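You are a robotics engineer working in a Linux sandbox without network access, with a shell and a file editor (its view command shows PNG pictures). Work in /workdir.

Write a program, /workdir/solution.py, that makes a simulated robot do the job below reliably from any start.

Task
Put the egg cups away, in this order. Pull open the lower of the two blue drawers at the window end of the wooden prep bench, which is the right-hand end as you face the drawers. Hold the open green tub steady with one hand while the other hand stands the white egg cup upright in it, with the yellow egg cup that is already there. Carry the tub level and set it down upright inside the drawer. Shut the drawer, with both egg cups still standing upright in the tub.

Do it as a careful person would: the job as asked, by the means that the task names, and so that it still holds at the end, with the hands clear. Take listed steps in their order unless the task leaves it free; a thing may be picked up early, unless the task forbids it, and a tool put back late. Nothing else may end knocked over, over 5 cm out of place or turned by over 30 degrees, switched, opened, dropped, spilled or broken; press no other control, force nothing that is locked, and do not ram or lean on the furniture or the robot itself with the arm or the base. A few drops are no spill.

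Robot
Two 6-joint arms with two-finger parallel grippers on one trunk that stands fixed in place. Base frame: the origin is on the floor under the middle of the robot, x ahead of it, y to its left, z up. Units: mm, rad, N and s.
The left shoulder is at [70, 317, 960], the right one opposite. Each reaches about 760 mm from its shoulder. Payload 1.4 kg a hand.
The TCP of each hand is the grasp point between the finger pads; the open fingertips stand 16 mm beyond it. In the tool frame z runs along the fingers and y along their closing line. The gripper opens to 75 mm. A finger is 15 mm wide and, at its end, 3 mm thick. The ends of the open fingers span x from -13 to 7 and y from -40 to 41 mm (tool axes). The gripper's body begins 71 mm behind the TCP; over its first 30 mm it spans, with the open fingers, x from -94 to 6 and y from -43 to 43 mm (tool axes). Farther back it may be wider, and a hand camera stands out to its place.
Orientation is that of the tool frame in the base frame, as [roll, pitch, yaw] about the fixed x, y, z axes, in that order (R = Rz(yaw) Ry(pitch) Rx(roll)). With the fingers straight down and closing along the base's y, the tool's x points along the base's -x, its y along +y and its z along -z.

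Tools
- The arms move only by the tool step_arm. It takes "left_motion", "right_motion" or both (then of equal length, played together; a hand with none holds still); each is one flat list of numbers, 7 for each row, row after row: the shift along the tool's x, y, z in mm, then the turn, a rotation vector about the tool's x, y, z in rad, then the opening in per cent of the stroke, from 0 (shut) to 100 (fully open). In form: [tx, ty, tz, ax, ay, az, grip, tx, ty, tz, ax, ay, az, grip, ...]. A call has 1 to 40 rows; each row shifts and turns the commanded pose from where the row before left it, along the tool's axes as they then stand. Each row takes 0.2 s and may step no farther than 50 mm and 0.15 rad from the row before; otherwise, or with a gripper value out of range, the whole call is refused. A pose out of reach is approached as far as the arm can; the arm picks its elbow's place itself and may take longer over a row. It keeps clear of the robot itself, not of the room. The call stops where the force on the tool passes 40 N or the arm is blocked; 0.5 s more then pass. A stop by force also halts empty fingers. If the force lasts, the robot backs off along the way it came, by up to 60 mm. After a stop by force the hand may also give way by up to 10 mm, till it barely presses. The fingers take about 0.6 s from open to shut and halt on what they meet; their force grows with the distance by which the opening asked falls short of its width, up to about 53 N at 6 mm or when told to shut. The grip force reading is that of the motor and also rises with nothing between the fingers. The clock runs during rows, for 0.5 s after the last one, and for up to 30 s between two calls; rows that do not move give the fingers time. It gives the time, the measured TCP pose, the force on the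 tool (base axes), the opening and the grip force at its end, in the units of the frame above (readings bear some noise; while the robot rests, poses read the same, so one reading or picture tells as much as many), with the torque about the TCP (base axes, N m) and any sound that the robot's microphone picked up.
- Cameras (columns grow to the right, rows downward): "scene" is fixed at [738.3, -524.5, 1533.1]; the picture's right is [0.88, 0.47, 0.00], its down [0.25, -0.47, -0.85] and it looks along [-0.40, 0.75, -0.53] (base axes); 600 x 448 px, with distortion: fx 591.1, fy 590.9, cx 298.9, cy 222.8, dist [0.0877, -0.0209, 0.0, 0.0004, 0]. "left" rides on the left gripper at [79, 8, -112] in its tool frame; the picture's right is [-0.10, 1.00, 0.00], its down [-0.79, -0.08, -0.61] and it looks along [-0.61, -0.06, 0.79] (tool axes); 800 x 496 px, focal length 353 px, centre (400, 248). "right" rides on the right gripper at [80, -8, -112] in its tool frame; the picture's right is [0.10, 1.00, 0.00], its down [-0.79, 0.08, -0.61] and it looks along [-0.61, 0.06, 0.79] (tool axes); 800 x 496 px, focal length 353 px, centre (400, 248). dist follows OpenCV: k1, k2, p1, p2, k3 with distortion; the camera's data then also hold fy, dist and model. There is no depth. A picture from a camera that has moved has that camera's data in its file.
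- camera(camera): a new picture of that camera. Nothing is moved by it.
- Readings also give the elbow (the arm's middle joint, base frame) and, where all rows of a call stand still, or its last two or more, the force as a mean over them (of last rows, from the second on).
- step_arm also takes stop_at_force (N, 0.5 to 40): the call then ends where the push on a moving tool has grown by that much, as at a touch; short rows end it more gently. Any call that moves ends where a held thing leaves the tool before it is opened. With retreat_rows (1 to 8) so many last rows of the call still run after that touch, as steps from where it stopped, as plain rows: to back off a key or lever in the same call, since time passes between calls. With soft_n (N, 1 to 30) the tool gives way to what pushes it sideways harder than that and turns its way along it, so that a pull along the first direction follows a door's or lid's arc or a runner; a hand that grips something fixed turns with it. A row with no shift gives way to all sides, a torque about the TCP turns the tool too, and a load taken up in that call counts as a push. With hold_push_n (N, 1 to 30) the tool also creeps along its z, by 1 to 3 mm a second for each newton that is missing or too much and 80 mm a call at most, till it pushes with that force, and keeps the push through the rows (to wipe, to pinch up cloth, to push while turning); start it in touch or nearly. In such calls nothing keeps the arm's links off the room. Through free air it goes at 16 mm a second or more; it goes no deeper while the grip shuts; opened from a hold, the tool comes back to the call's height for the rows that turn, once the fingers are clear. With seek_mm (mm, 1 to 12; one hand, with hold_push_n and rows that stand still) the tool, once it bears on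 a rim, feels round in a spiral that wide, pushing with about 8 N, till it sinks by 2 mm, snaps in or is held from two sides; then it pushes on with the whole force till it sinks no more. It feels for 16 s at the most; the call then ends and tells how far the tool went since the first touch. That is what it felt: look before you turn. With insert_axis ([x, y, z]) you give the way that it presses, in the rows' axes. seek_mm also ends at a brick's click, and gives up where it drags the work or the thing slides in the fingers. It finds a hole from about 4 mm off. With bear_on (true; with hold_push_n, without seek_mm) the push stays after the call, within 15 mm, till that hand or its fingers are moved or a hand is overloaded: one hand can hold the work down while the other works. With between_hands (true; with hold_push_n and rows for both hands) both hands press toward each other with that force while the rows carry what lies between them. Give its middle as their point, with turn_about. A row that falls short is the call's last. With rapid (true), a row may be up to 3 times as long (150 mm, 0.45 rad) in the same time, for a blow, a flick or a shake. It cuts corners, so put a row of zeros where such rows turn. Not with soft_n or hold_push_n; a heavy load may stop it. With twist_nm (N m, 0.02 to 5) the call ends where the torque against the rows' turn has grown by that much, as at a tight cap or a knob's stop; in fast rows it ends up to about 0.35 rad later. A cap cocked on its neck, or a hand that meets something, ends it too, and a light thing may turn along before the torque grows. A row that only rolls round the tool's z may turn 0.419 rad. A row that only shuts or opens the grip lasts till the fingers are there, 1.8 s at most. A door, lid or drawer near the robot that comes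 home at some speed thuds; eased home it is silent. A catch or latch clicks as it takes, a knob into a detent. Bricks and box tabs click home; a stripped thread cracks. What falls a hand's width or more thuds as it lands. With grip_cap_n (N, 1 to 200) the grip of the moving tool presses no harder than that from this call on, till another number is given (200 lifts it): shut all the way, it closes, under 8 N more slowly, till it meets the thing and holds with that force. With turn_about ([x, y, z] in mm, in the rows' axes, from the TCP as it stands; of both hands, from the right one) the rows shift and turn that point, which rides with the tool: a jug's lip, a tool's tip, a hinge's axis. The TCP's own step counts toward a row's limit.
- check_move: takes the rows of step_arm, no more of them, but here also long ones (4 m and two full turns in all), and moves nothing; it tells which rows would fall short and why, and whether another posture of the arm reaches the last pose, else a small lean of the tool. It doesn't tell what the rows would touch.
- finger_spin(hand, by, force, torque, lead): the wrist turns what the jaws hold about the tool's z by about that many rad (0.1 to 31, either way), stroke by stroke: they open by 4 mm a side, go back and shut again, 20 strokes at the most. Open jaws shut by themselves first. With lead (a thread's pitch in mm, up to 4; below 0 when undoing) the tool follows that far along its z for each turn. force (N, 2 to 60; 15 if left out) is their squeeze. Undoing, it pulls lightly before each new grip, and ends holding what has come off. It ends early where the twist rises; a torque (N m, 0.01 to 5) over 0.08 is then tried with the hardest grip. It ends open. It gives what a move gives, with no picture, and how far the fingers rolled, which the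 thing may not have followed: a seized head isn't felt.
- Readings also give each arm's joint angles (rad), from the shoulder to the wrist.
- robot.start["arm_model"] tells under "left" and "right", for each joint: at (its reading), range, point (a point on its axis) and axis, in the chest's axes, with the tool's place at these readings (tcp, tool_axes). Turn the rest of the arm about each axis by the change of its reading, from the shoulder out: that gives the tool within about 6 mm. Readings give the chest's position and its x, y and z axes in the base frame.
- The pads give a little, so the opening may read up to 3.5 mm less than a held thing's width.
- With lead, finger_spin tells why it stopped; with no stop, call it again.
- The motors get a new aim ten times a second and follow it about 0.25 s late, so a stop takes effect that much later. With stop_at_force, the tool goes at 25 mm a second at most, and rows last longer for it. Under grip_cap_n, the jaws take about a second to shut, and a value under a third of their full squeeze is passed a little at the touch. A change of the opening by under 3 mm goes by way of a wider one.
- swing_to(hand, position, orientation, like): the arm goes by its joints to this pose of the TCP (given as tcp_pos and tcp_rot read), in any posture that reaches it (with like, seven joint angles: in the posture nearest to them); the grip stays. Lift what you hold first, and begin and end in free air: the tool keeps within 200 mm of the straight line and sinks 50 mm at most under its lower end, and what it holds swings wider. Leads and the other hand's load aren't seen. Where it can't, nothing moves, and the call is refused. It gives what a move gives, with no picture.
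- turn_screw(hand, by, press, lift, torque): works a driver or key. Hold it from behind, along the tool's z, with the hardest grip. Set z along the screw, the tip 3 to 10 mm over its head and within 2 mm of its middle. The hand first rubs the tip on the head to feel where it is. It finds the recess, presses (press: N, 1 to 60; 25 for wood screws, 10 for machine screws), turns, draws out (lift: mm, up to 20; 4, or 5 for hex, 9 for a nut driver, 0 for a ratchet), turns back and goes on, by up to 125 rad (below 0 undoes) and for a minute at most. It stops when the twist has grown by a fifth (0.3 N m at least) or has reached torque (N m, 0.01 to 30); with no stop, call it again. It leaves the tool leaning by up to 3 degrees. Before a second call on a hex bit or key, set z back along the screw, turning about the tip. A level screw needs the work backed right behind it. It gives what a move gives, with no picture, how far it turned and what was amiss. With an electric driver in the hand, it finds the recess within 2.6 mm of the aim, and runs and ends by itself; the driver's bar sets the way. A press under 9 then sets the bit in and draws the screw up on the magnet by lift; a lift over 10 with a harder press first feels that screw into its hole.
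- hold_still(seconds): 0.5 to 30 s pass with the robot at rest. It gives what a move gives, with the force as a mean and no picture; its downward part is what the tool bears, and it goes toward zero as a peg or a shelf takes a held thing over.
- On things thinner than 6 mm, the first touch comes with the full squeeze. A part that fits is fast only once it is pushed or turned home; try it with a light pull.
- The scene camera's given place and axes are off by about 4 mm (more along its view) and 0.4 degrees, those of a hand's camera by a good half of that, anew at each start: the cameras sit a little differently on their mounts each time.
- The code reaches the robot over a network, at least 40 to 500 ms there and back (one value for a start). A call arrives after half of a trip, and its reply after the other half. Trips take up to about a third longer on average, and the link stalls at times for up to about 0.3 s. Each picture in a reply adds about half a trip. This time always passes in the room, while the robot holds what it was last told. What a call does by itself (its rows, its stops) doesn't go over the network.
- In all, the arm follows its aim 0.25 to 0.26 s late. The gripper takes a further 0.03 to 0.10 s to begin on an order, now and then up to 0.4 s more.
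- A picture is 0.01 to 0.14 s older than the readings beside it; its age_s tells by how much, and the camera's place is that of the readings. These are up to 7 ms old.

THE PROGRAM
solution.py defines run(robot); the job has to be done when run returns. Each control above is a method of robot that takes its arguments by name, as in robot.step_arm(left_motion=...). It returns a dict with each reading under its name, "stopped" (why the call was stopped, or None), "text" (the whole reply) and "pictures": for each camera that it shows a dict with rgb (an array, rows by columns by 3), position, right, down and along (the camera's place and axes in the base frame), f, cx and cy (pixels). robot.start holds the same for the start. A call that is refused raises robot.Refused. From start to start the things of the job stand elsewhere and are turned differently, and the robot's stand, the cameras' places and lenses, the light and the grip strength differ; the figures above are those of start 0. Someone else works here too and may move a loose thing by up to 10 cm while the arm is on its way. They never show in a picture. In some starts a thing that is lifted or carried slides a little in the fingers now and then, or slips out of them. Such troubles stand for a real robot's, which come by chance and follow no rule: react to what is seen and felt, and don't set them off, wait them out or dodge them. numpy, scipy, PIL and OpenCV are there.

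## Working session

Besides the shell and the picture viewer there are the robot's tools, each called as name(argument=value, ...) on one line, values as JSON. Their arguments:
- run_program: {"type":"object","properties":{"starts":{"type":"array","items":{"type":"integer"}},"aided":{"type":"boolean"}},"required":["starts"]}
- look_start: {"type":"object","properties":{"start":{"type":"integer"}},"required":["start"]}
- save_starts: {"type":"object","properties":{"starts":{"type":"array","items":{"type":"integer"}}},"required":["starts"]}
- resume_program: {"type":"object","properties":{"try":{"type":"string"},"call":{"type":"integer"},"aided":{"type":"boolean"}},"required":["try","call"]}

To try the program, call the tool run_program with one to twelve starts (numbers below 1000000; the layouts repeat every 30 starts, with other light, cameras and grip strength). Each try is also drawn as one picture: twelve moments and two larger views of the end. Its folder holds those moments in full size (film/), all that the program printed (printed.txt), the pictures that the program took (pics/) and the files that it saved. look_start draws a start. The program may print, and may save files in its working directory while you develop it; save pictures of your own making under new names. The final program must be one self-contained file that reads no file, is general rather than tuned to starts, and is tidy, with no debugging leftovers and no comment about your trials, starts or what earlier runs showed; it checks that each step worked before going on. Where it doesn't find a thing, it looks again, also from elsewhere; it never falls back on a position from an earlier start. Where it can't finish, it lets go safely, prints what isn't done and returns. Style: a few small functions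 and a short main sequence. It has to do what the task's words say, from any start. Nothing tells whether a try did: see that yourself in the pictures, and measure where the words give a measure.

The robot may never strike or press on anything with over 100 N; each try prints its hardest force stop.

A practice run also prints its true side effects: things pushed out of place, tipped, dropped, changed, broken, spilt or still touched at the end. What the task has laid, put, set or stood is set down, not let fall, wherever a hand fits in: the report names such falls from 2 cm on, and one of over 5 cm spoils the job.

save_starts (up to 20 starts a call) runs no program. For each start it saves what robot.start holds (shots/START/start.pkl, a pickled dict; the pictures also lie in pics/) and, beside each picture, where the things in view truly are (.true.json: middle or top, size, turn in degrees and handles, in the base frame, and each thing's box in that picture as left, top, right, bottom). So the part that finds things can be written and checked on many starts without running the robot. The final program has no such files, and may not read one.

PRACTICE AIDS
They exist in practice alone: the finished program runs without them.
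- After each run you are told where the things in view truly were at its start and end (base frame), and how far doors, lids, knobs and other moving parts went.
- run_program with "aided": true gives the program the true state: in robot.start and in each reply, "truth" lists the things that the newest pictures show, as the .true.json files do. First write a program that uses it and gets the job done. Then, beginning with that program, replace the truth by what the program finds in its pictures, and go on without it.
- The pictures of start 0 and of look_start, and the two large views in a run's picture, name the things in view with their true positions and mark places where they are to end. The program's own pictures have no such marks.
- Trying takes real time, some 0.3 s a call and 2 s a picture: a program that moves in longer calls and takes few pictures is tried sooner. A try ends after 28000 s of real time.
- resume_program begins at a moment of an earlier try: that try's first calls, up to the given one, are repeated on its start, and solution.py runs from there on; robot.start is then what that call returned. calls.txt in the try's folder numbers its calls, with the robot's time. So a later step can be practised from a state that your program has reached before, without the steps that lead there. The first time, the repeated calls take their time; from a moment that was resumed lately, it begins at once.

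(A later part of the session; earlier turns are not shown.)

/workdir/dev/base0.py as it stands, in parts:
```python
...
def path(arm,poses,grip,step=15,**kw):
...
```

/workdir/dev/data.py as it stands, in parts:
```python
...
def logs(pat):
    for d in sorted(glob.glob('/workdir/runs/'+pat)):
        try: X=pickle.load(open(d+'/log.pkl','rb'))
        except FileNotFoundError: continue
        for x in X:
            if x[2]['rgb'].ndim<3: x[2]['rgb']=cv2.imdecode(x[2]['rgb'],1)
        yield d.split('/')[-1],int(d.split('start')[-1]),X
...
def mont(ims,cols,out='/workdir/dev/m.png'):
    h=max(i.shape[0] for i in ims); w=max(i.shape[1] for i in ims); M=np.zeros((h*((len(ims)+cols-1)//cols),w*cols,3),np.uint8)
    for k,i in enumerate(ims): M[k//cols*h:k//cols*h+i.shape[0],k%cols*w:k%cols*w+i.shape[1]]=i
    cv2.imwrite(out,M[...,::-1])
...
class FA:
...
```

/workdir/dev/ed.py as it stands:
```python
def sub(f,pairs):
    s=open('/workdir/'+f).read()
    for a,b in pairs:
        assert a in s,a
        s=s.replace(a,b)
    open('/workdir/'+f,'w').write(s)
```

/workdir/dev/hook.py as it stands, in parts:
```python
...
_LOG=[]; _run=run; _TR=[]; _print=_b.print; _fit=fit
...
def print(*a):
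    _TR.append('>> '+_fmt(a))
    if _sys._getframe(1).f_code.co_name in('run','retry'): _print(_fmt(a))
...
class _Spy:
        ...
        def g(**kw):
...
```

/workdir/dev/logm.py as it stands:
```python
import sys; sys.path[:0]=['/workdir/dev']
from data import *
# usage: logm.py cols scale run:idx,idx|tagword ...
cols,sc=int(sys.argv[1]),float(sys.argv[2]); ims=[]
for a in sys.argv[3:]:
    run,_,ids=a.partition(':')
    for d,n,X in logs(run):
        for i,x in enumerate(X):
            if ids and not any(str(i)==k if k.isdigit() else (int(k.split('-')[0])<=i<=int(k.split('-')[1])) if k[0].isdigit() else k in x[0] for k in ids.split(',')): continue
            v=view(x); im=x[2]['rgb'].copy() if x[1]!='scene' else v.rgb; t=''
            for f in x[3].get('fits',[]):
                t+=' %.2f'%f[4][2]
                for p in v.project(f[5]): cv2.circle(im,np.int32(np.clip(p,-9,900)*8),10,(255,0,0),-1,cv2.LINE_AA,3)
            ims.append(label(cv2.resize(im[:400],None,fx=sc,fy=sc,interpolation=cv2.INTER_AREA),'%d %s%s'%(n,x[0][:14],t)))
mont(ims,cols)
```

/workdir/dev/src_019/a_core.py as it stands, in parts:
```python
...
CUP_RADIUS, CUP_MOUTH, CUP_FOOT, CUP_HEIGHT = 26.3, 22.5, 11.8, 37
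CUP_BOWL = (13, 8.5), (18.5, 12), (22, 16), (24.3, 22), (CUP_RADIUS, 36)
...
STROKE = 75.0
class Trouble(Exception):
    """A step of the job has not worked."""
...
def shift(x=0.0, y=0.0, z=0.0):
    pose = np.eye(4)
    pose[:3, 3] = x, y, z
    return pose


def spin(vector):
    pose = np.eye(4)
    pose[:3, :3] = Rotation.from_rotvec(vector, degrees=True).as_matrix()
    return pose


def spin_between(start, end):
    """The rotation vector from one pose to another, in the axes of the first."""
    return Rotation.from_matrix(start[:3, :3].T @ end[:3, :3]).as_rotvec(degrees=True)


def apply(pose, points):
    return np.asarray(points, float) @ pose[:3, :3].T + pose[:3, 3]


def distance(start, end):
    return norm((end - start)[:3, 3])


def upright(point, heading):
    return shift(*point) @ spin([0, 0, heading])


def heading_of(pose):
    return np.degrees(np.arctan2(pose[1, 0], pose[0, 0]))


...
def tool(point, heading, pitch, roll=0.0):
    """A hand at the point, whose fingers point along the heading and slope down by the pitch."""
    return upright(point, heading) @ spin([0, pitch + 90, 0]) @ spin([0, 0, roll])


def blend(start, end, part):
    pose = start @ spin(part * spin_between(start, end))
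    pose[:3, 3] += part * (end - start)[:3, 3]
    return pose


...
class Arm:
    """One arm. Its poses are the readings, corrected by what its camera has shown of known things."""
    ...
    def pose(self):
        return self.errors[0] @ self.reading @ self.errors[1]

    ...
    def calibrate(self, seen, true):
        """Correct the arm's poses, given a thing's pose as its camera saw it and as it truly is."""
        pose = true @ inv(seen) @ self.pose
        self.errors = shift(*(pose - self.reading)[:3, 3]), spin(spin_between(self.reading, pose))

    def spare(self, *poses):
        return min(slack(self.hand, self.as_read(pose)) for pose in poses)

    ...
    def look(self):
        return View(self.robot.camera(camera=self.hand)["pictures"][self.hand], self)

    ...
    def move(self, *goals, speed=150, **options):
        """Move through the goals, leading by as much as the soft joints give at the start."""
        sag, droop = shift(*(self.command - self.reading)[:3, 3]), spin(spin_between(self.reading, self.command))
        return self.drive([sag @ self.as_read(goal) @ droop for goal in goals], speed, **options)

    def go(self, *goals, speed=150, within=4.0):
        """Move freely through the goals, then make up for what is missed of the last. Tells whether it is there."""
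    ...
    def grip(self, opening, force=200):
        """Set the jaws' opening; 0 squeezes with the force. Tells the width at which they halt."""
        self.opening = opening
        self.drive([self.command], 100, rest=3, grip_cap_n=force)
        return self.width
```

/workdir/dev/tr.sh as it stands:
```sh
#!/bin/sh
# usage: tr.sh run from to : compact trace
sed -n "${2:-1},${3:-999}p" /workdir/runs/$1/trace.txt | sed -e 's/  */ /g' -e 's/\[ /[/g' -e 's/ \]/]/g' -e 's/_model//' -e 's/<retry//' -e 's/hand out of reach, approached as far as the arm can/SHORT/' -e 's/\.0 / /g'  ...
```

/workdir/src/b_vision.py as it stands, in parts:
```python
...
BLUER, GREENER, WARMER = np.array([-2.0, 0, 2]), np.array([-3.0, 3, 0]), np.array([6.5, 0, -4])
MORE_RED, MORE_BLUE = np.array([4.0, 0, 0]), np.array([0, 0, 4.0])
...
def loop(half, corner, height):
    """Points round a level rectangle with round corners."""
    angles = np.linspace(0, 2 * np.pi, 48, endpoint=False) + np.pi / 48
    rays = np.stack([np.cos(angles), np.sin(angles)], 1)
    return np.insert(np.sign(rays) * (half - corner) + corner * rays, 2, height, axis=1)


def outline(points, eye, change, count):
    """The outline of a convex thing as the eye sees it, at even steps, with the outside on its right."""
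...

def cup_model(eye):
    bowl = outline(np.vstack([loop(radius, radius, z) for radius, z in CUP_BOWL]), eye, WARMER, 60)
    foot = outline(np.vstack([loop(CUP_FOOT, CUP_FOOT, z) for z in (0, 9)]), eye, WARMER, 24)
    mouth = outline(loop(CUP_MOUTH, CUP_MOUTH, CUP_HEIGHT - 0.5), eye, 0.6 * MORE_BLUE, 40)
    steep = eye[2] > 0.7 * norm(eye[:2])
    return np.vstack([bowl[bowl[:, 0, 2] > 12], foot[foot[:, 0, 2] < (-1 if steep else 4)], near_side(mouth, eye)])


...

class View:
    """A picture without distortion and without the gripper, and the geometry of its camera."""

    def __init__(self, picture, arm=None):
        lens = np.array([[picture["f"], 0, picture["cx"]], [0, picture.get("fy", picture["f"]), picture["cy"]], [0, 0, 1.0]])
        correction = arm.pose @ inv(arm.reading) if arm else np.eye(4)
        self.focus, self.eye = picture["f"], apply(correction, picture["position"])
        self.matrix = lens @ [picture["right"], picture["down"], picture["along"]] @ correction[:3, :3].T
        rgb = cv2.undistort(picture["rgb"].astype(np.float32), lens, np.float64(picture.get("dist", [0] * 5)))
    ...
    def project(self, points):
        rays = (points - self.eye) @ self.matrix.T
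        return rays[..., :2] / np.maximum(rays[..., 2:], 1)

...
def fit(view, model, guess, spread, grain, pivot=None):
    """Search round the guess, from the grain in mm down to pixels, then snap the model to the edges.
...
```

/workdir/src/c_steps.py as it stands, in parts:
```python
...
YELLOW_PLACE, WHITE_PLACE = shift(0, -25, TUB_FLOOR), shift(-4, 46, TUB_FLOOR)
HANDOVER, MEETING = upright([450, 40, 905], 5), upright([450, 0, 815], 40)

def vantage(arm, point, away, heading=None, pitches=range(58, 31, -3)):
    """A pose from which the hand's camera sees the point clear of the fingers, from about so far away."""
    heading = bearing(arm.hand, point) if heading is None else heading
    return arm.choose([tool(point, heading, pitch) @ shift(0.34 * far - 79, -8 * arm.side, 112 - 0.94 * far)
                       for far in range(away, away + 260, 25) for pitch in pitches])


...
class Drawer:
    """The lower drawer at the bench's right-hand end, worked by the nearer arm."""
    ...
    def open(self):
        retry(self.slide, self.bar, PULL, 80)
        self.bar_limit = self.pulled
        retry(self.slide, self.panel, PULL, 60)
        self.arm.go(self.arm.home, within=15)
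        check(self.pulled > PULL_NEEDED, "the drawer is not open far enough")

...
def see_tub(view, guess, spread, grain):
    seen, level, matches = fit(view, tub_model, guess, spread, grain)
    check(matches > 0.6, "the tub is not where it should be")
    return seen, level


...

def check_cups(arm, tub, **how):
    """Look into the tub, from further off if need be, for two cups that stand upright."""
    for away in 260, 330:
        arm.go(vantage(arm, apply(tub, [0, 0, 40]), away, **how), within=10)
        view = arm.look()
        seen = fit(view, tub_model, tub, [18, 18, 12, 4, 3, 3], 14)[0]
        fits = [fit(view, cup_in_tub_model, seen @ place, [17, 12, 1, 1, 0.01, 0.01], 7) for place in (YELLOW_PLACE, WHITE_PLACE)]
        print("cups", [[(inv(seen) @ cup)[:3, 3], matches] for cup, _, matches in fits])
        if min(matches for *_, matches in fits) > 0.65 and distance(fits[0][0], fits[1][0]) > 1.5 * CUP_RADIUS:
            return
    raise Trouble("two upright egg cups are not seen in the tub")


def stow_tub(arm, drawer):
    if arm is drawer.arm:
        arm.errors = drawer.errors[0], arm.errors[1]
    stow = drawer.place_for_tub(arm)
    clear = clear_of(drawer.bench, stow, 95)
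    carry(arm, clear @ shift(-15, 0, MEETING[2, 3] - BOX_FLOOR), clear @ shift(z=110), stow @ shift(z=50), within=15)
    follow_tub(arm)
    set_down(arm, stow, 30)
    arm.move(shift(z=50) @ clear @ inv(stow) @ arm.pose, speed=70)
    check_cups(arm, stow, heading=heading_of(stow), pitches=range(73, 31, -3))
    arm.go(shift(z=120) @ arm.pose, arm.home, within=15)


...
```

```bash
cd /workdir; sh dev/tr.sh 029_start133 52 124 180 | grep -v "spot\|fit cup q"; python dev/logm.py 3 0.55 '029_start133:9,10,11,12,13,17,18,19,21'
```

```text
>> slid -1.32
 #39 89.9 l go<carry<fetch_tub [432 125 946] w 2.5 
 #40 90.9 l go<carry<fetch_tub [433 117 940] w 2.5 
 #41 [pic 9 left] egg[486, 626, 898] t0 y172 lau[446, 46, 929] t3 y97 egg[457, 19, 924] t59 y81.0
 fit tub q 0.91 seen [450.2 36.2 905.3] head 4.6 lean 0.5 d [0.9 -3.8 0.2]
>> slid -0.25
 #42 92.6 l go<carry<hand_over [434 117 941] w 2.5 
 #43 95.9 r go<pinch_tub<hand_over [372 -23 1049] w 29.7 right SHORT: row 13 (row 13: the arm would meet the other arm; short by 6 mm and 0 rad)
 #44 96.9 r go<pinch_tub<hand_over [377 -8 1049] w 29.7 
 #45 [pic 10 right] egg[486, 626, 898] t0 y172 lau[447, 45, 930] t3 y98 egg[458, 18, 925] t59 y82.0
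 fit tub q 0.84 seen [460.9 54.8 903.6] head 8.1 lean 5.7 d [10.4 15.1 -2.3]
 #46 99.7 r go<pinch_tub<hand_over [441 -36 988] w 29.7 
 #47 100.8 r go<pinch_tub<hand_over [441 -36 992] w 29.7 
 #48 [pic 11 right] egg[486, 626, 898] t0 y172 lau[447, 45, 930] t3 y98 egg[458, 18, 925] t59 y82.0
 fit tub q 0.87 seen [453.6 41.1 916.5] head 5.6 lean 3.7 d [3.1 1.4 10.6]
 #49 104.1 r go<pinch_tub<hand_over [461 -35 948] w 29.7 
 #50 105.1 r go<pinch_tub<hand_over [465 -34 943] w 29.7 
 #51 106.7 r grip<take_up<pinch_tub [466 -32 943] w 2.2 
>> pitch 38 width 2.20
 #52 108.3 l grip<hand_over<fetch_tub [435 116 942] w 30.1 
 #53 111.6 l hand_over<fetch_tub [394 113 1047] w 30.1 
 #54 114.6 l go<hand_over<fetch_tub [284 319 1054] w 30.1 
 #55 119.7 r go<carry<fetch_tub [511 -55 855] w 2.2 
 #56 [pic 12 right] egg[486, 626, 898] t0 y172 lau[450, -2, 839] t4 y132 egg[474, -19, 834] t60 y113.0
 fit tub q 0.94 seen [450.9 -2.1 809.] head 39 lean 0.7 d [-0. -0.1 -5.1]
>> slid 5.15
 #57 124 l go<stand_cup [371 49 951] w 75 
 #58 [pic 13 left] egg[486, 626, 898] t0 y172 lau[450, -3, 838] t4 y132 egg[474, -19, 834] t59 y113.0
 fit tub q 0.91 seen [452. -14.8 807.1] head 38.7 lean 3.1 d [1.1 -12.9 -7.]
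 #59 129.2 l go<find_cup<fetch_cup [241 469 1085] w 75 
 #60 [pic 14 left] egg[486, 626, 898] t0 y172 lau[450, -3, 838] t4 y132 egg[474, -19, 833] t59 y114.0
 #61 133.6 l go<sight_cup<fetch_cup [470 599 1004] w 75 
 #62 [pic 15 left] egg[486, 626, 898] t0 y172 lau[450, -3, 838] t4 y132 egg[474, -20, 833] t59 y114.0
 #63 135.9 l go<sight_cup<fetch_cup [469 609 955] w 75 
 #64 136.9 l go<sight_cup<fetch_cup [465 610 965] w 75 
 #65 [pic 16 left] egg[486, 626, 898] t0 y172 lau[449, -3, 837] t4 y132 egg[474, -20, 833] t59 y114.0
>> spare 102.01 50.00
 #66 140.1 l go<fetch_cup<stand_cup [477 628 931] w 75 
 #67 141.1 l go<fetch_cup<stand_cup [482 631 927] w 75 
 #68 143.7 l grip<take_up<fetch_cup [483 632 928] w 52.2 
 #69 152.4 l go<carry<stand_cup [410 9 934] w 52.3 
 #70 153.4 l go<carry<stand_cup [409 9 926] w 52.3 
 #71 [pic 17 left] egg[414, 20, 900] t2 y97 lau[449, -4, 836] t4 y132 egg[474, -20, 832] t59 y114.0
 fit tub q 0.83 seen [449.3 2. 813.5] head 39.5 lean 1.1 d [-1.6 3.9 -0.6]
 #72 156.7 l go<carry<set_down [412 7 868] w 52.3 
 #73 158.5 l touch_down<set_down<stand_cup [410 9 861] w 52.3 
 #74 160.3 l touch_down<set_down<stand_cup [411 9 858] w 52.3 
 #75 162.2 l touch_down<set_down<stand_cup [412 7 855] w 52.3 
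 #76 164 l touch_down<set_down<stand_cup [413 6 853] w 52.3 
 #77 165.8 l set_down<stand_cup [414 6 854] w 52.3 
>> down [5.4 -1.4 -2.8]
 #78 167.4 l grip<set_down<stand_cup [415 6 853] w 61.2 
 #79 170.1 l set_down<stand_cup [407 12 897] w 61.2 
 #80 172.2 l go<check_cups<stand_cup [376 18 969] w 61.2 
 #81 [pic 18 left] egg[417, 16, 827] t3 y98 lau[450, -7, 832] t3 y132 egg[474, -24, 828] t60 y114.0
 fit tub q 0.89 seen [449.5 -10.6 809.7] head 40 lean 2.2 d [-1.4 -8.7 -4.4]
 fit cup_in_tub q 0.51 seen [469.5 -25.7 814.2] head 40 lean 2.2 d [3.8 3.9 -0.]
 fit cup_in_tub q 1.00 seen [417.5 14.3 813.6] head 40.1 lean 2.2 d [0.5 -7.9 0.6]
>> cups [5.4 -24.4 4.2] 0.51 [-8.7 39.6 4.3] 1.00
 #82 175.5 l go<check_cups<stand_cup [335 50 1015] w 61.2 
 #83 [pic 19 left] egg[417, 16, 827] t3 y98 lau[450, -7, 832] t3 y132 egg[474, -24, 828] t60 y114.0
 fit tub q 0.93 seen [451.5 -14.8 810.1] head 41.4 lean 2.1 d [0.6 -12.8 -4.]
 fit cup_in_tub q 0.67 seen [466.7 -29.1 815.] head 41.4 lean 2.1 d [-1.3 4.3 -0.]
 fit cup_in_tub q 1.00 seen [418. 9.6 813.] head 41.4 lean 2.1 d [-0. -7.6 0.4]
>> cups [1.8 -20.9 4.1] 0.67 [-9.1 40.3 4.2] 1.00
 #84 179.9 l go<stand_cup [281 302 1044] w 61.2 
 #85 186.5 r go<carry<stow_tub [454 229 679] w 2.2 
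```

View /workdir/dev/m.png

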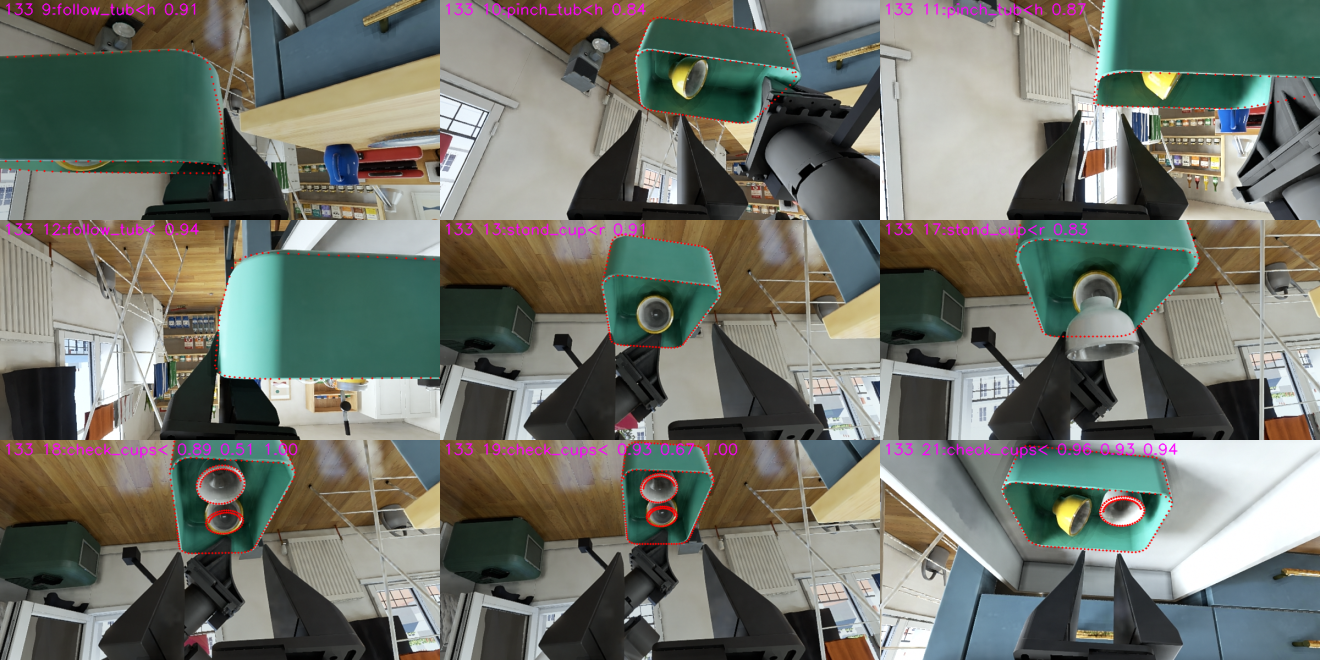

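```bash
cd /workdir; sed -n 36,56p runs/029_start133/trace.txt | sed -e 's/  */ /g' | cut -c1-200; cat > dev/z38.py <<'EOF'
import sys; sys.path[:0]=['/workdir/dev']
from data import *
# yellow cup in the tub frame at each picture; list jumps
for pat in sys.argv[1:]:
  for d,n,X in logs(pat):
    prev=None; out=[]
    for i,x in enumerate(X):
        T=x[3]['truth'] or []
        tub=[t for t in T if t['name']=='laundry pod tub']
        if not tub: continue
        tub=tub[0]; P=upright(tub['centre'],tub['yaw']-90)
        c=[(apply(inv(P),t['centre']),t.get('tilt',0)) for t in T if t['name']=='egg cup']
        c=[q for q in c if abs(q[0][0])<50 and abs(q[0][1])<75 and abs(q[0][2])<20]
        if not c: continue
        if prev is None: prev=(np.array([15,-25,-5.]),0)
        q=min(c,key=lambda q:norm(q[0]-prev[0]))
        if norm(q[0][:2]-prev[0][:2])>45: continue
        if norm(q[0][:2]-prev[0][:2])>4 or abs(q[1]-prev[1])>7: out.append('%s d%s t%d/%d'%(x[0][:22],np.round(q[0]-prev[0]).astype(int)[:2].tolist(),q[1],tub.get('tilt',0)))
        prev=q
    if out: print(d,'|'.join(out))
EOF
python dev/z38.py '01[3-9]*' '024*' '029*'
```

```text
 #28 [pic 5 scene] egg[486, 626, 898] t0 y172.0 lau[497, 460, 907] t0 y135.0 egg[525, 450, 902] t0 y135.0
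 fit tub_model q 1.00 seen [476.4 471.3 873.7] head 45.4 lean 0.2 d [-68.8 2.4 -6.3]
 #29 69.6 l go<pinch_tub<fetch_tub [ 383 444 1030] lag [-1.7 -2.3 -1. ] w 30.4 
 #30 [pic 6 left] egg[486, 626, 898] t0 y172.0 lau[497, 460, 907] t0 y135.0 egg[525, 450, 902] t0 y135.0
 fit tub_model q 1.00 seen [511.9 475.7 882.9] head 42.4 lean 4.2 d [38.3 2.6 2.9]
 #31 72.5 l go<pinch_tub<fetch_tub [432 513 981] lag [ 0. -0.9 6.2] w 30.4 
 #32 73.5 l go<pinch_tub<fetch_tub [431 512 974] lag [ 0.9 -0.1 6.3] w 30.4 
 #33 [pic 7 left] egg[486, 626, 898] t0 y172.0 lau[497, 460, 907] t0 y135.0 egg[525, 450, 902] t0 y135.0
 fit tub_model q 1.00 seen [493.1 470.9 883.8] head 42.2 lean 1.2 d [-7.4 4.5 3.8]
 #34 77.2 l go<pinch_tub<fetch_tub [437 522 915] lag [ 1.2 -1.9 4.9] w 30.4 
 #35 78.8 l grip<take_up<pinch_tub [437 523 915] lag [ 1.6 -1.8 5.1] w 2.5 
>> pitch 50 width 2.50
 #36 80.6 l go<carry<fetch_tub [431 519 922] lag [ -4.2 -5.3 -13.2] w 2.5 
 #37 82.4 l go<carry<fetch_tub [436 525 942] lag [ -5. -3.1 -11.6] w 2.5 
 #38 [pic 8 left] egg[486, 626, 898] t0 y172.0 lau[497, 461, 932] t0 y135.0 egg[524, 451, 927] t0 y135.0
 fit tub_model q 0.94 seen [501.4 466.1 907.4] head 42.6 lean 0.8 d [ 1.8 -2.6 1.3]
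>> slid -1.32
 #39 89.9 l go<carry<fetch_tub [432 125 946] lag [-6.4 4.8 -5.9] w 2.5 
 #40 90.9 l go<carry<fetch_tub [433 117 940] lag [-6.6 4.8 -5.5] w 2.5 
 #41 [pic 9 left] egg[486, 626, 898] t0 y172.0 lau[446, 46, 929] t3 y97.0 egg[457, 19, 924] t59 y81.0
 fit tub_model q 0.91 seen [450.2 36.2 905.3] head 4.6 lean 0.5 d [ 0.9 -3.8 0.2]
016_start53 9:follow_tub<stand_cup d[1, 17] t2/2
018_start81 9:follow_tub<stand_cup d[-6, 10] t0/0
024_start97 9:follow_tub<fetch_tub d[2, 13] t2/2
029_start124 9:follow_tub<fetch_tub d[1, 7] t2/2
029_start131 8:fetch_tub<retry d[8, 2] t0/0
029_start133 9:follow_tub<hand_over d[-4, -2] t59/3|21:check_cups<stow_tub d[11, 2] t60/0
```

```bash
cd /workdir; cat > dev/z39.py <<'EOF'
import sys; sys.path[:0]=['/workdir/dev']
from data import *
for d,n,X in logs('029_start133'):
    def err(x):
        a=FA(x); return [shift(*(a.pose-a.reading)[:3,3]).tolist(),spin(spin_between(a.reading,a.pose)).tolist()]
    bench=[f for x in X for f in x[3].get('fits',[]) if 'sight<' in x[0]][0][1]
    load=inv(FA(X[8]).pose)@X[8][3]['fits'][0][1]
    S=dict(bench=bench.tolist(),le=err(X[8]),load=load.tolist(),rest=X[7][3]['fits'][0][1].tolist())
open('/workdir/dev/h133.py','w').write('''
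S=%r
def run(robot):
    A=np.array
    r=robot.step_arm(right_motion=[0,0,0,0,0,0,100])
    class R: start=r; step_arm=robot.step_arm; camera=robot.camera
    arm=Arm(R,"left"); arm.errors=tuple(A(S['le'])); arm.load=A(S['load']); arm.opening=0
    arm.command=shift(5,3,11.6)@arm.reading@spin([0,-2,0])
    lifted=shift(z=25)@A(S['rest']); knots=[lifted@shift(x=-150),HANDOVER]
    def show(t):
        r=robot.camera(camera="scene")
        print(t,np.round((arm.pose@arm.load)[:3,3]),[(t['name'][:3],t['centre'],t.get('tilt'),t.get('foot_top_z')[0]) for t in r['truth'] if t['name'] in('laundry pod tub','egg cup') and t['centre'][1]<560])
    prev=lifted
    for k,n in zip(knots,(5,3)):
        for i in range(n):
            arm.move(blend(prev,k,(i+1)/n)@inv(arm.load),speed=90); show(i)
        prev=k
'''%S)
EOF
python dev/z39.py; cat src/a_core.py src/b_vision.py src/c_steps.py dev/h133.py > solution.py
```

```text
(no output)
```

resume_program(try="029_start133", call=38, aided=true)

```text
start 133: the program ran to its end; ended at 102 s after 17 calls; force stops 0; side effects: egg cup tipped; pod tub is still touched; picture: runs/030_start133/film.png
truly, at the start (base frame, mm): fourth lower bench drawer from the left middle [610.0, 538.0, 619.0], slid to 0.0 (shut 0.0, open 405.0); egg cup middle [486.0, 626.0, 898.0], turned 172.0 degrees; laundry pod tub middle [497.0, 460.0, 907.0], turned 135.0 degrees; egg cup middle [525.0, 450.0, 902.0], turned 135.0 degrees; third upper bench drawer from the left middle [304.0, 845.0, 754.0], slid to 0.0 (shut 0.0, open 405.0); egg middle [486.0, 793.0, 913.0], turned -39.0 degrees; egg middle [536.0, 744.0, 913.0], turned -37.0 degrees; third lower bench drawer from the left middle [303.0, 845.0, 619.0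], slid to -0.0 (shut 0.0, open 405.0)
truly, at the end (base frame, mm): fourth lower bench drawer from the left middle [365.0, 293.0, 619.0], slid to 347.1 (shut 0.0, open 405.0); egg cup middle [486.0, 626.0, 898.0], turned 172.0 degrees; laundry pod tub middle [450.0, 50.0, 932.0], turned 98.0 degrees; fourth lower bench drawer from the left top [404.0, 332.0, 598.0], turned -45.0 degrees; egg cup middle [474.0, 28.0, 928.0], turned 120.0 degrees
truly, parts that move: fourth lower bench drawer from the left slides from 0 (shut) to 405 (open) mm: 0 at the start, 0 to 347.1 on the way, 347.1 at the end; third upper bench drawer from the left slides from 0 (shut) to 405 (open) mm: 0 at the start, 0 to 0 on the way, 0 at the end; third lower bench drawer from the left slides from 0 (shut) to 405 (open) mm: -0 at the start, -0 to -0 on the way, -0 at the end; fourth upper bench drawer from the left slides from 0 (shut) to 405 (open) mm: 0 at the start, 0 to 0 on the way, 0 at the end
0 [479. 449. 910.] [('lau', [476.0, 444.0, 939.0], 0, 911.0), ('egg', [503.0, 435.0, 934.0], 0, 915.0)]
1 [457. 425. 906.] [('lau', [454.0, 421.0, 933.0], 1, 904.0), ('egg', [484.0, 415.0, 931.0], 60, 896.0)]
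2 [436. 407. 908.] [('lau', [433.0, 402.0, 936.0], 2, 906.0), ('egg', [466.0, 399.0, 932.0], 60, 895.0)]
3 [412. 386. 905.] [('lau', [409.0, 382.0, 933.0], 1, 905.0), ('egg', [441.0, 379.0, 929.0], 60, 891.0)]
4 [390. 365. 905.] [('lau', [387.0, 361.0, 933.0], 1, 904.0), ('egg', [419.0, 358.0, 929.0], 60, 891.0)]
0 [403. 258. 900.] [('lau', [400.0, 259.0, 928.0], 2, 896.0), ('egg', [431.0, 249.0, 923.0], 58, 885.0)]
1 [432. 150. 908.] [('lau', [429.0, 154.0, 935.0], 3, 902.0), ('egg', [457.0, 138.0, 930.0], 58, 893.0)]
2 [451.  43. 906.] [('lau', [450.0, 50.0, 932.0], 3, 900.0), ('egg', [474.0, 28.0, 928.0], 58, 890.0)]
```

```bash
cd /workdir; python - <<'EOF'
import sys; sys.path[:0]=['dev']
from ed import sub
sub('src/c_steps.py',[
('''def vantage(arm, point, away, heading=None, pitches=range(58, 31, -3)):''','''def vantage(arm, point, away, heading=None, pitches=range(58, 31, -3), roll=0):'''),
('''[tool(point, heading, pitch) @ shift(0.34''','''[tool(point, heading, pitch, roll) @ shift(0.34'''),
])
EOF
cat > dev/z39.py <<'EOF'
import sys; sys.path[:0]=['/workdir/dev']
from data import *
def state(run):
  for d,n,X in logs(run):
    def err(x):
        a=FA(x); return [shift(*(a.pose-a.reading)[:3,3]).tolist(),spin(spin_between(a.reading,a.pose)).tolist()]
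    k=[i for i,x in enumerate(X) if 'sight<' in x[0]][0]; bench=X[k][3]['fits'][0][1]
    m=[x for x in X if 'measure' in x[0]][0]; c=[x for x in X if 'check_cups<stow' in x[0]][0]
    pulled=float([l for l in open('/workdir/runs/%s/trace.txt'%d) if l.startswith('>> pulled')][1].split()[2])
    return dict(bench=bench.tolist(),de=err(m),re=err(c),stow=c[3]['fits'][0][1].tolist(),pulled=pulled)
open('/workdir/dev/hs.py','w').write('''
S=%r
def setup(robot):
    A=np.array
    r=robot.step_arm(left_motion=[0,0,0,0,0,0,80])
    robot.start=r
    arms=left,right=Arm(robot,"left"),Arm(robot,"right")
    for a in arms: a.opening=a.width
    right.errors=tuple(A(S['re'])); drawer=Drawer(arms,A(S['bench'])); drawer.errors=tuple(A(S['de'])); drawer.pulled=S['pulled']; drawer.bar_limit=265
    right.go(shift(z=120) @ right.pose, right.home, within=15)
    drawer.arm.errors=drawer.errors
    return drawer,A(S['stow'])
'''%state(sys.argv[1]))
EOF
python dev/z39.py 029_start133; cat > dev/ht.py <<'EOF'
def run(robot):
    drawer,tub=setup(robot); arm=drawer.arm; arm.opening=20
    for away,pitch in (260,76),(220,76),(260,66):
        p=vantage(arm,apply(tub,[0,0,30]),away,heading_of(tub),[pitch],90*arm.side)
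        print(arm.spare(p),(inv(drawer.bench)@p)[:3,3])
        arm.go(shift(z=60)@p,p,within=10)
        fit(arm.look(), tub_model, tub, [18, 18, 12, 4, 3, 3], 14)
EOF
cat src/a_core.py src/b_vision.py src/c_steps.py dev/hs.py dev/ht.py dev/hook.py > solution.py
```

```text
(no output)
```

resume_program(try="029_start133", call=97, aided=true)

```text
start 133: the program ran to its end; ended at 228 s after 9 calls; force stops 0; side effects: none; picture: runs/031_start133/film.png
truly, at the start (base frame, mm): fourth lower bench drawer from the left middle [610.0, 538.0, 619.0], slid to 0.0 (shut 0.0, open 405.0); egg cup middle [486.0, 626.0, 898.0], turned 172.0 degrees; laundry pod tub middle [497.0, 460.0, 907.0], turned 135.0 degrees; egg cup middle [525.0, 450.0, 902.0], turned 135.0 degrees; third upper bench drawer from the left middle [304.0, 845.0, 754.0], slid to 0.0 (shut 0.0, open 405.0); egg middle [486.0, 793.0, 913.0], turned -39.0 degrees; egg middle [536.0, 744.0, 913.0], turned -37.0 degrees; third lower bench drawer from the left middle [303.0, 845.0, 619.0], slid to -0.0 (shut 0.0, open 405.0)
truly, at the end (base frame, mm): fourth lower bench drawer from the left middle [365.0, 293.0, 619.0], slid to 347.1 (shut 0.0, open 405.0); egg cup middle [367.0, 292.0, 620.0], turned 108.0 degrees; laundry pod tub middle [401.0, 267.0, 625.0], turned 139.0 degrees; pod tub top [401.0, 267.0, 602.0], turned 139.0 degrees; fourth lower bench drawer from the left top [404.0, 332.0, 598.0], turned -45.0 degrees; egg cup middle [450.0, 250.0, 620.0], turned 136.0 degrees; fourth upper bench drawer from the left middle [611.0, 538.0, 754.0], slid to 0.0 (shut 0.0, open 405.0)
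truly, parts that move: fourth lower bench drawer from the left slides from 0 (shut) to 405 (open) mm: 0 at the start, 0 to 347.1 on the way, 347.1 at the end; third upper bench drawer from the left slides from 0 (shut) to 405 (open) mm: 0 at the start, 0 to 0 on the way, 0 at the end; third lower bench drawer from the left slides from 0 (shut) to 405 (open) mm: -0 at the start, -0 to -0 on the way, -0 at the end; fourth upper bench drawer from the left slides from 0 (shut) to 405 (open) mm: 0 at the start, 0 to 0 on the way, 0 at the end
86.59 [-159.   -15.6  754.5]
101.38 [-149.9  -29.2  718. ]
57.23 [-180.4  -15.6  745.7]
```

```bash
cd /workdir; python dev/logm.py 3 0.6 '031_start133'; sh dev/tr.sh 031_start133
```

```text
 #1 211.3 l [281 302 1045] lag w 60.1 
 #2 212.7 r go<setup [336 244 809] w 24.6 right SHORT: row 4 (row 4: the arm would meet the other arm; short by 10 mm and 0 rad)
 #3 218.3 r go<setup [292 -310 1050] w 24.6 
>> 86.59 [-159. -15.6 754.5]
 #4 221.8 l go [356 252 766] w 20.2 
 #5 [pic 0 left] egg[367, 292, 620] t0 y108 lau[401, 267, 625] t0 y139 egg[450, 250, 620] t0 y136.0
 fit tub q 1.00 seen [409.8 264.7 591.4] head 46.5 lean 1.1 d [18. -18.9 -6.6]
>> 101.38 [-149.9 -29.2 718.]
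 #6 224.5 l go [365 250 726] w 20.2 
 #7 [pic 1 left] egg[367, 292, 620] t0 y108 lau[401, 267, 625] t0 y139 egg[450, 250, 620] t0 y136.0
 fit tub q 0.99 seen [408.6 265.6 591.6] head 46.5 lean 1.7 d [16.9 -18. -6.4]
>> 57.23 [-180.4 -15.6 745.7]
 #8 227.7 l go [337 240 754] w 20.2 
 #9 [pic 2 left] egg[367, 292, 620] t0 y108 lau[401, 267, 625] t0 y139 egg[450, 250, 620] t0 y136.0
 fit tub q 0.96 seen [407.3 259.5 593.1] head 46.4 lean 2.9 d [15.6 -24.1 -4.9]
```

View /workdir/dev/m.png

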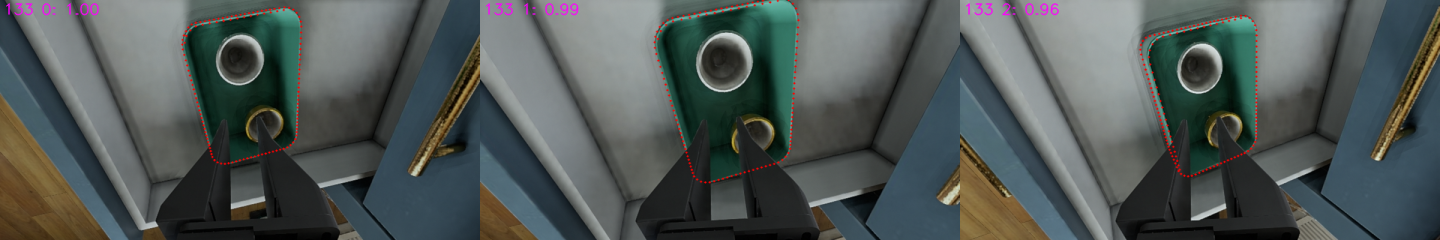

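```bash
cd /workdir; python - <<'EOF'
import sys; sys.path[:0]=['dev']
from ed import sub
sub('src/b_vision.py',[
('''def cup_model(eye):
    bowl = outline(np.vstack([loop(radius, radius, z) for radius, z in CUP_BOWL]), eye, WARMER, 60)
    foot = outline(np.vstack([loop(CUP_FOOT, CUP_FOOT, z) for z in (0, 9)]), eye, WARMER, 24)
    mouth = outline(loop(CUP_MOUTH, CUP_MOUTH, CUP_HEIGHT - 0.5), eye, 0.6 * MORE_BLUE, 40)
''','''def cup_model(eye, outside=WARMER, rim=MORE_BLUE):
    bowl = outline(np.vstack([loop(radius, radius, z) for radius, z in CUP_BOWL]), eye, outside, 60)
    foot = outline(np.vstack([loop(CUP_FOOT, CUP_FOOT, z) for z in (0, 9)]), eye, outside, 24)
    mouth = outline(loop(CUP_MOUTH, CUP_MOUTH, CUP_HEIGHT - 0.5), eye, 0.6 * rim, 40)
'''),
('''class View:''','''def fallen_cup_model(eye):
    """A cup that lies in the tub, on its bowl and the edge of its foot, with its mouth towards x."""
    lying = shift(-14) @ spin([0, 60, 0]) @ shift(-CUP_FOOT)
    edges = cup_model(apply(inv(lying), eye), -MORE_RED, MORE_RED)
    return np.concatenate([apply(lying, edges[:, :2]), edges[:, 2:]], 1)


class View:'''),
])
s=open('src/c_steps.py').read()
a=s.index('def check_cups'); b=s.index('def stow_tub')
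s=s[:a]+'''def look_into(arm, tub, away, **how):
    """Look into the tub and correct the arm's poses by it. Gives the view, and the tub as seen and as it stands."""
    arm.go(vantage(arm, apply(tub, [0, 0, 40]), away, **how), within=10)
    view = arm.look()
    return view, *see_tub(view, tub, [18, 18, 12, 4, 3, 3], 14)


def cups_in(view, tub, model, least, places=(YELLOW_PLACE, WHITE_PLACE), turns=(0,)):
    """The cups of the model's kind that are seen near the places in the tub, the plainest first."""
    fits = [fit(view, model, tub @ place @ spin([0, 0, turn]), [17, 13, 1, 20, 0.01, 0.01], 7) for place in places for turn in turns]
    print("cups", [[(inv(tub) @ cup)[:3, 3], matches] for cup, _, matches in sorted(fits, key=lambda found: -found[2])[:2]])
    return [cup for cup, _, matches in sorted(fits, key=lambda found: -found[2]) if matches > least]


def apart(cup, others):
    return all(distance(cup, other) > 1.5 * CUP_RADIUS for other in others)


def raise_cup(arm, cup, heading):
    """Put a fingertip into the mouth of a fallen cup, and sweep its rim back till the cup stands."""
    start, end = (tool(apply(cup, [x, 0, 36]), heading, 68, 90 * arm.side) @ shift(z=-16) for x in (15, -34))
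    arm.grip(2)
    arm.go(shift(z=40) @ start, speed=60)
    arm.go(start, speed=40, within=3)
    arm.go(end, speed=25, within=3)
    arm.move(shift(z=50) @ arm.pose, speed=50)


def check_cups(arm, tub):
    """See that two cups stand upright in the stowed tub. Raise one that has fallen over."""
    for away in 260, 290, 240, 270, 250:
        arm.opening = STROKE
        view, seen, tub = look_into(arm, tub, away, heading=heading_of(tub), pitches=(76, 72, 68), roll=90 * arm.side)
        standing = cups_in(view, seen, cup_in_tub_model, 0.8)
        if len(standing) == 2 and apart(standing[0], standing[1:]):
            return
        fallen = [cup for cup in cups_in(view, seen, fallen_cup_model, 0.7, turns=range(0, 360, 45)) if apart(cup, standing)]
        if fallen:
            arm.calibrate(seen, tub)
            raise_cup(arm, tub @ inv(seen) @ fallen[0], heading_of(tub))
    raise Trouble("two upright egg cups are not seen in the tub")


'''+s[b:]
open('src/c_steps.py','w').write(s)
EOF
cat > dev/ht.py <<'EOF'
def tr(robot):
    return [(t['centre'],t['tilt']) for t in robot.truth if t['name']=='egg cup']
def run(robot):
    drawer,tub=setup(robot); arm=drawer.arm; rng=np.random.default_rng(SEED)
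    arm.go(shift(z=150)@vantage(arm,apply(tub,[0,0,40]),260,heading_of(tub),[76],90*arm.side))
    for k in range(ROUNDS):
        arm.opening=STROKE
        view, seen, tub = look_into(arm, tub, 260, heading=heading_of(tub), pitches=(76, 72, 68), roll=90 * arm.side)
        cups=[(inv(seen)@c)[:3,3] for c in cups_in(view, seen, cup_in_tub_model, 0.8)]
        if len(cups)<2: print('not two'); break
        cups.sort(key=lambda c:c[1]); arm.calibrate(seen,tub)
        i=int(k%3==2); c=cups[i]; o=cups[1-i]
        for _ in range(300):
            a=rng.uniform(0,360); d=np.array([np.cos(np.radians(a)),np.sin(np.radians(a)),0]); q=c+28*d
            if abs(q[0])<36 and abs(q[1])<60 and norm(q-o)>52 and q[1]*c[1]>0: break
        start,end=(tool(apply(tub,c+x*d+[0,0,31]),heading_of(tub),68,90*arm.side)@shift(z=-16) for x in (3,44))
        arm.grip(2); arm.go(shift(z=40)@start,speed=60); arm.go(start,speed=40,within=3); arm.move(end,speed=40); arm.move(shift(z=50)@arm.pose@shift(0,0,0),speed=50)
        n=len(_LOG)
        try: check_cups(arm,tub); res='ok'
        except Trouble as t: res=str(t)
        print('round',k,'cup',i,'dir %d'%a,res,[[t['tilt'] for t in x[3]['truth'] if t['name']=='egg cup'] for x in _LOG[n:]])
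        if res!='ok': break
EOF
mkt(){ (cat src/a_core.py src/b_vision.py src/c_steps.py dev/hs.py dev/ht.py; echo "SEED,ROUNDS=$1,$2"; cat dev/hook.py) > solution.py; }; mkt 1 6
```

```text
(no output)
```

resume_program(try="029_start133", call=97, aided=true)

```text
start 133: the program ran to its end; ended at 385 s after 83 calls; force stops 0; side effects: none; picture: runs/032_start133/film.png
truly, at the start (base frame, mm): fourth lower bench drawer from the left middle [610.0, 538.0, 619.0], slid to 0.0 (shut 0.0, open 405.0); egg cup middle [486.0, 626.0, 898.0], turned 172.0 degrees; laundry pod tub middle [497.0, 460.0, 907.0], turned 135.0 degrees; egg cup middle [525.0, 450.0, 902.0], turned 135.0 degrees; third upper bench drawer from the left middle [304.0, 845.0, 754.0], slid to 0.0 (shut 0.0, open 405.0); egg middle [486.0, 793.0, 913.0], turned -39.0 degrees; egg middle [536.0, 744.0, 913.0], turned -37.0 degrees; third lower bench drawer from the left middle [303.0, 845.0, 619.0], slid to -0.0 (shut 0.0, open 405.0)
truly, at the end (base frame, mm): fourth lower bench drawer from the left middle [365.0, 293.0, 619.0], slid to 347.1 (shut 0.0, open 405.0); egg cup middle [410.0, 280.0, 620.0], turned 123.0 degrees; laundry pod tub middle [414.0, 249.0, 625.0], turned 137.0 degrees; pod tub top [414.0, 249.0, 602.0], turned 137.0 degrees; fourth lower bench drawer from the left top [404.0, 332.0, 598.0], turned -45.0 degrees; egg cup middle [460.0, 242.0, 620.0], turned 86.0 degrees; fourth upper bench drawer from the left middle [611.0, 538.0, 754.0], slid to 0.0 (shut 0.0, open 405.0)
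truly, parts that move: fourth lower bench drawer from the left slides from 0 (shut) to 405 (open) mm: 0 at the start, 0 to 347.1 on the way, 347.1 at the end; third upper bench drawer from the left slides from 0 (shut) to 405 (open) mm: 0 at the start, 0 to 0 on the way, 0 at the end; third lower bench drawer from the left slides from 0 (shut) to 405 (open) mm: -0 at the start, -0 to -0 on the way, -0 at the end; fourth upper bench drawer from the left slides from 0 (shut) to 405 (open) mm: 0 at the start, 0 to 0 on the way, 0 at the end
round 0 cup 0 dir 184 ok 0 0
round 1 cup 0 dir 51 ok 0 0
round 2 cup 1 dir 341 ok 0 0
round 3 cup 0 dir 197 ok 0 60 0 0
round 4 cup 0 dir 271 ok 0 0
round 5 cup 1 dir 193 ok 60 0 0 0
```

```bash
cd /workdir; grep ">> " runs/032_start133/trace.txt | sed -e 's/  */ /g' | cut -c1-110 | sed -n 10,30p; python - <<'EOF'
import sys; sys.path[:0]=['/workdir/dev']
from data import *
ims=[]
for d,n,X in logs('032*'):
    for x in X:
        F=[f for f in x[3]['fits'] if f[0]=='fallen_cup_model']
        if not F: continue
        v=view(x); f=max(F,key=lambda f:f[4][2]); im=x[2]['rgb'].copy()
        print(np.round(sorted([g[4][2] for g in F])[::-1],2).tolist())
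        for p in v.project(f[5]): cv2.circle(im,np.int32(p*8),6,(255,0,0),-1,cv2.LINE_AA,3)
        ims+=[cv2.resize(i[:300,280:540],None,fx=1.2,fy=1.2) for i in (x[2]['rgb'],im)]
mont(ims,4)
EOF
```

```text
>> cups [ 29.3 -28. 4. ] 1.00 [18.5 24. 3.6] 0.97
>> cups [18.2 23.8 4.2] 0.99 [18. 24.2 5.3] 0.97
>> cups [ 5.5 -41.5 4.6] 1.00 [ 5.4 -40.9 4.7] 1.00
>> cups [ 27.6 -32.2 4.5] 1.00 [17.6 23.3 4.4] 1.00
>> round 3 cup 0 dir 197 ok 0 60 0 0
>> cups [ 27.4 -31.7 4.1] 1.00 [17.9 23.9 4.3] 0.99
>> cups [ 25.7 -38.5 4.9] 1.00 [17.7 23.8 4.8] 1.00
>> round 4 cup 0 dir 271 ok 0 0
>> cups [ 25.5 -38.7 4.6] 1.00 [17.8 23.4 4.5] 1.00
>> cups [ 25.9 -37.3 4.8] 0.96 [-0.7 12.6 4.8] 0.52
>> cups [-3.4 11.9 5.2] 1.00 [-4.1 10.9 3.5] 0.99
>> cups [ 25.3 -39.1 4.1] 1.00 [18.9 22.8 3.9] 1.00
>> round 5 cup 1 dir 193 ok 60 0 0 0
[1.0, 1.0, 1.0, 1.0, 0.95, 0.95, 0.94, 0.94, 0.86, 0.85, 0.81, 0.75, 0.69, 0.51, 0.42, 0.39]
[1.0, 0.99, 0.99, 0.99, 0.99, 0.95, 0.93, 0.78, 0.78, 0.75, 0.67, 0.66, 0.61, 0.58, 0.57, 0.45]
```

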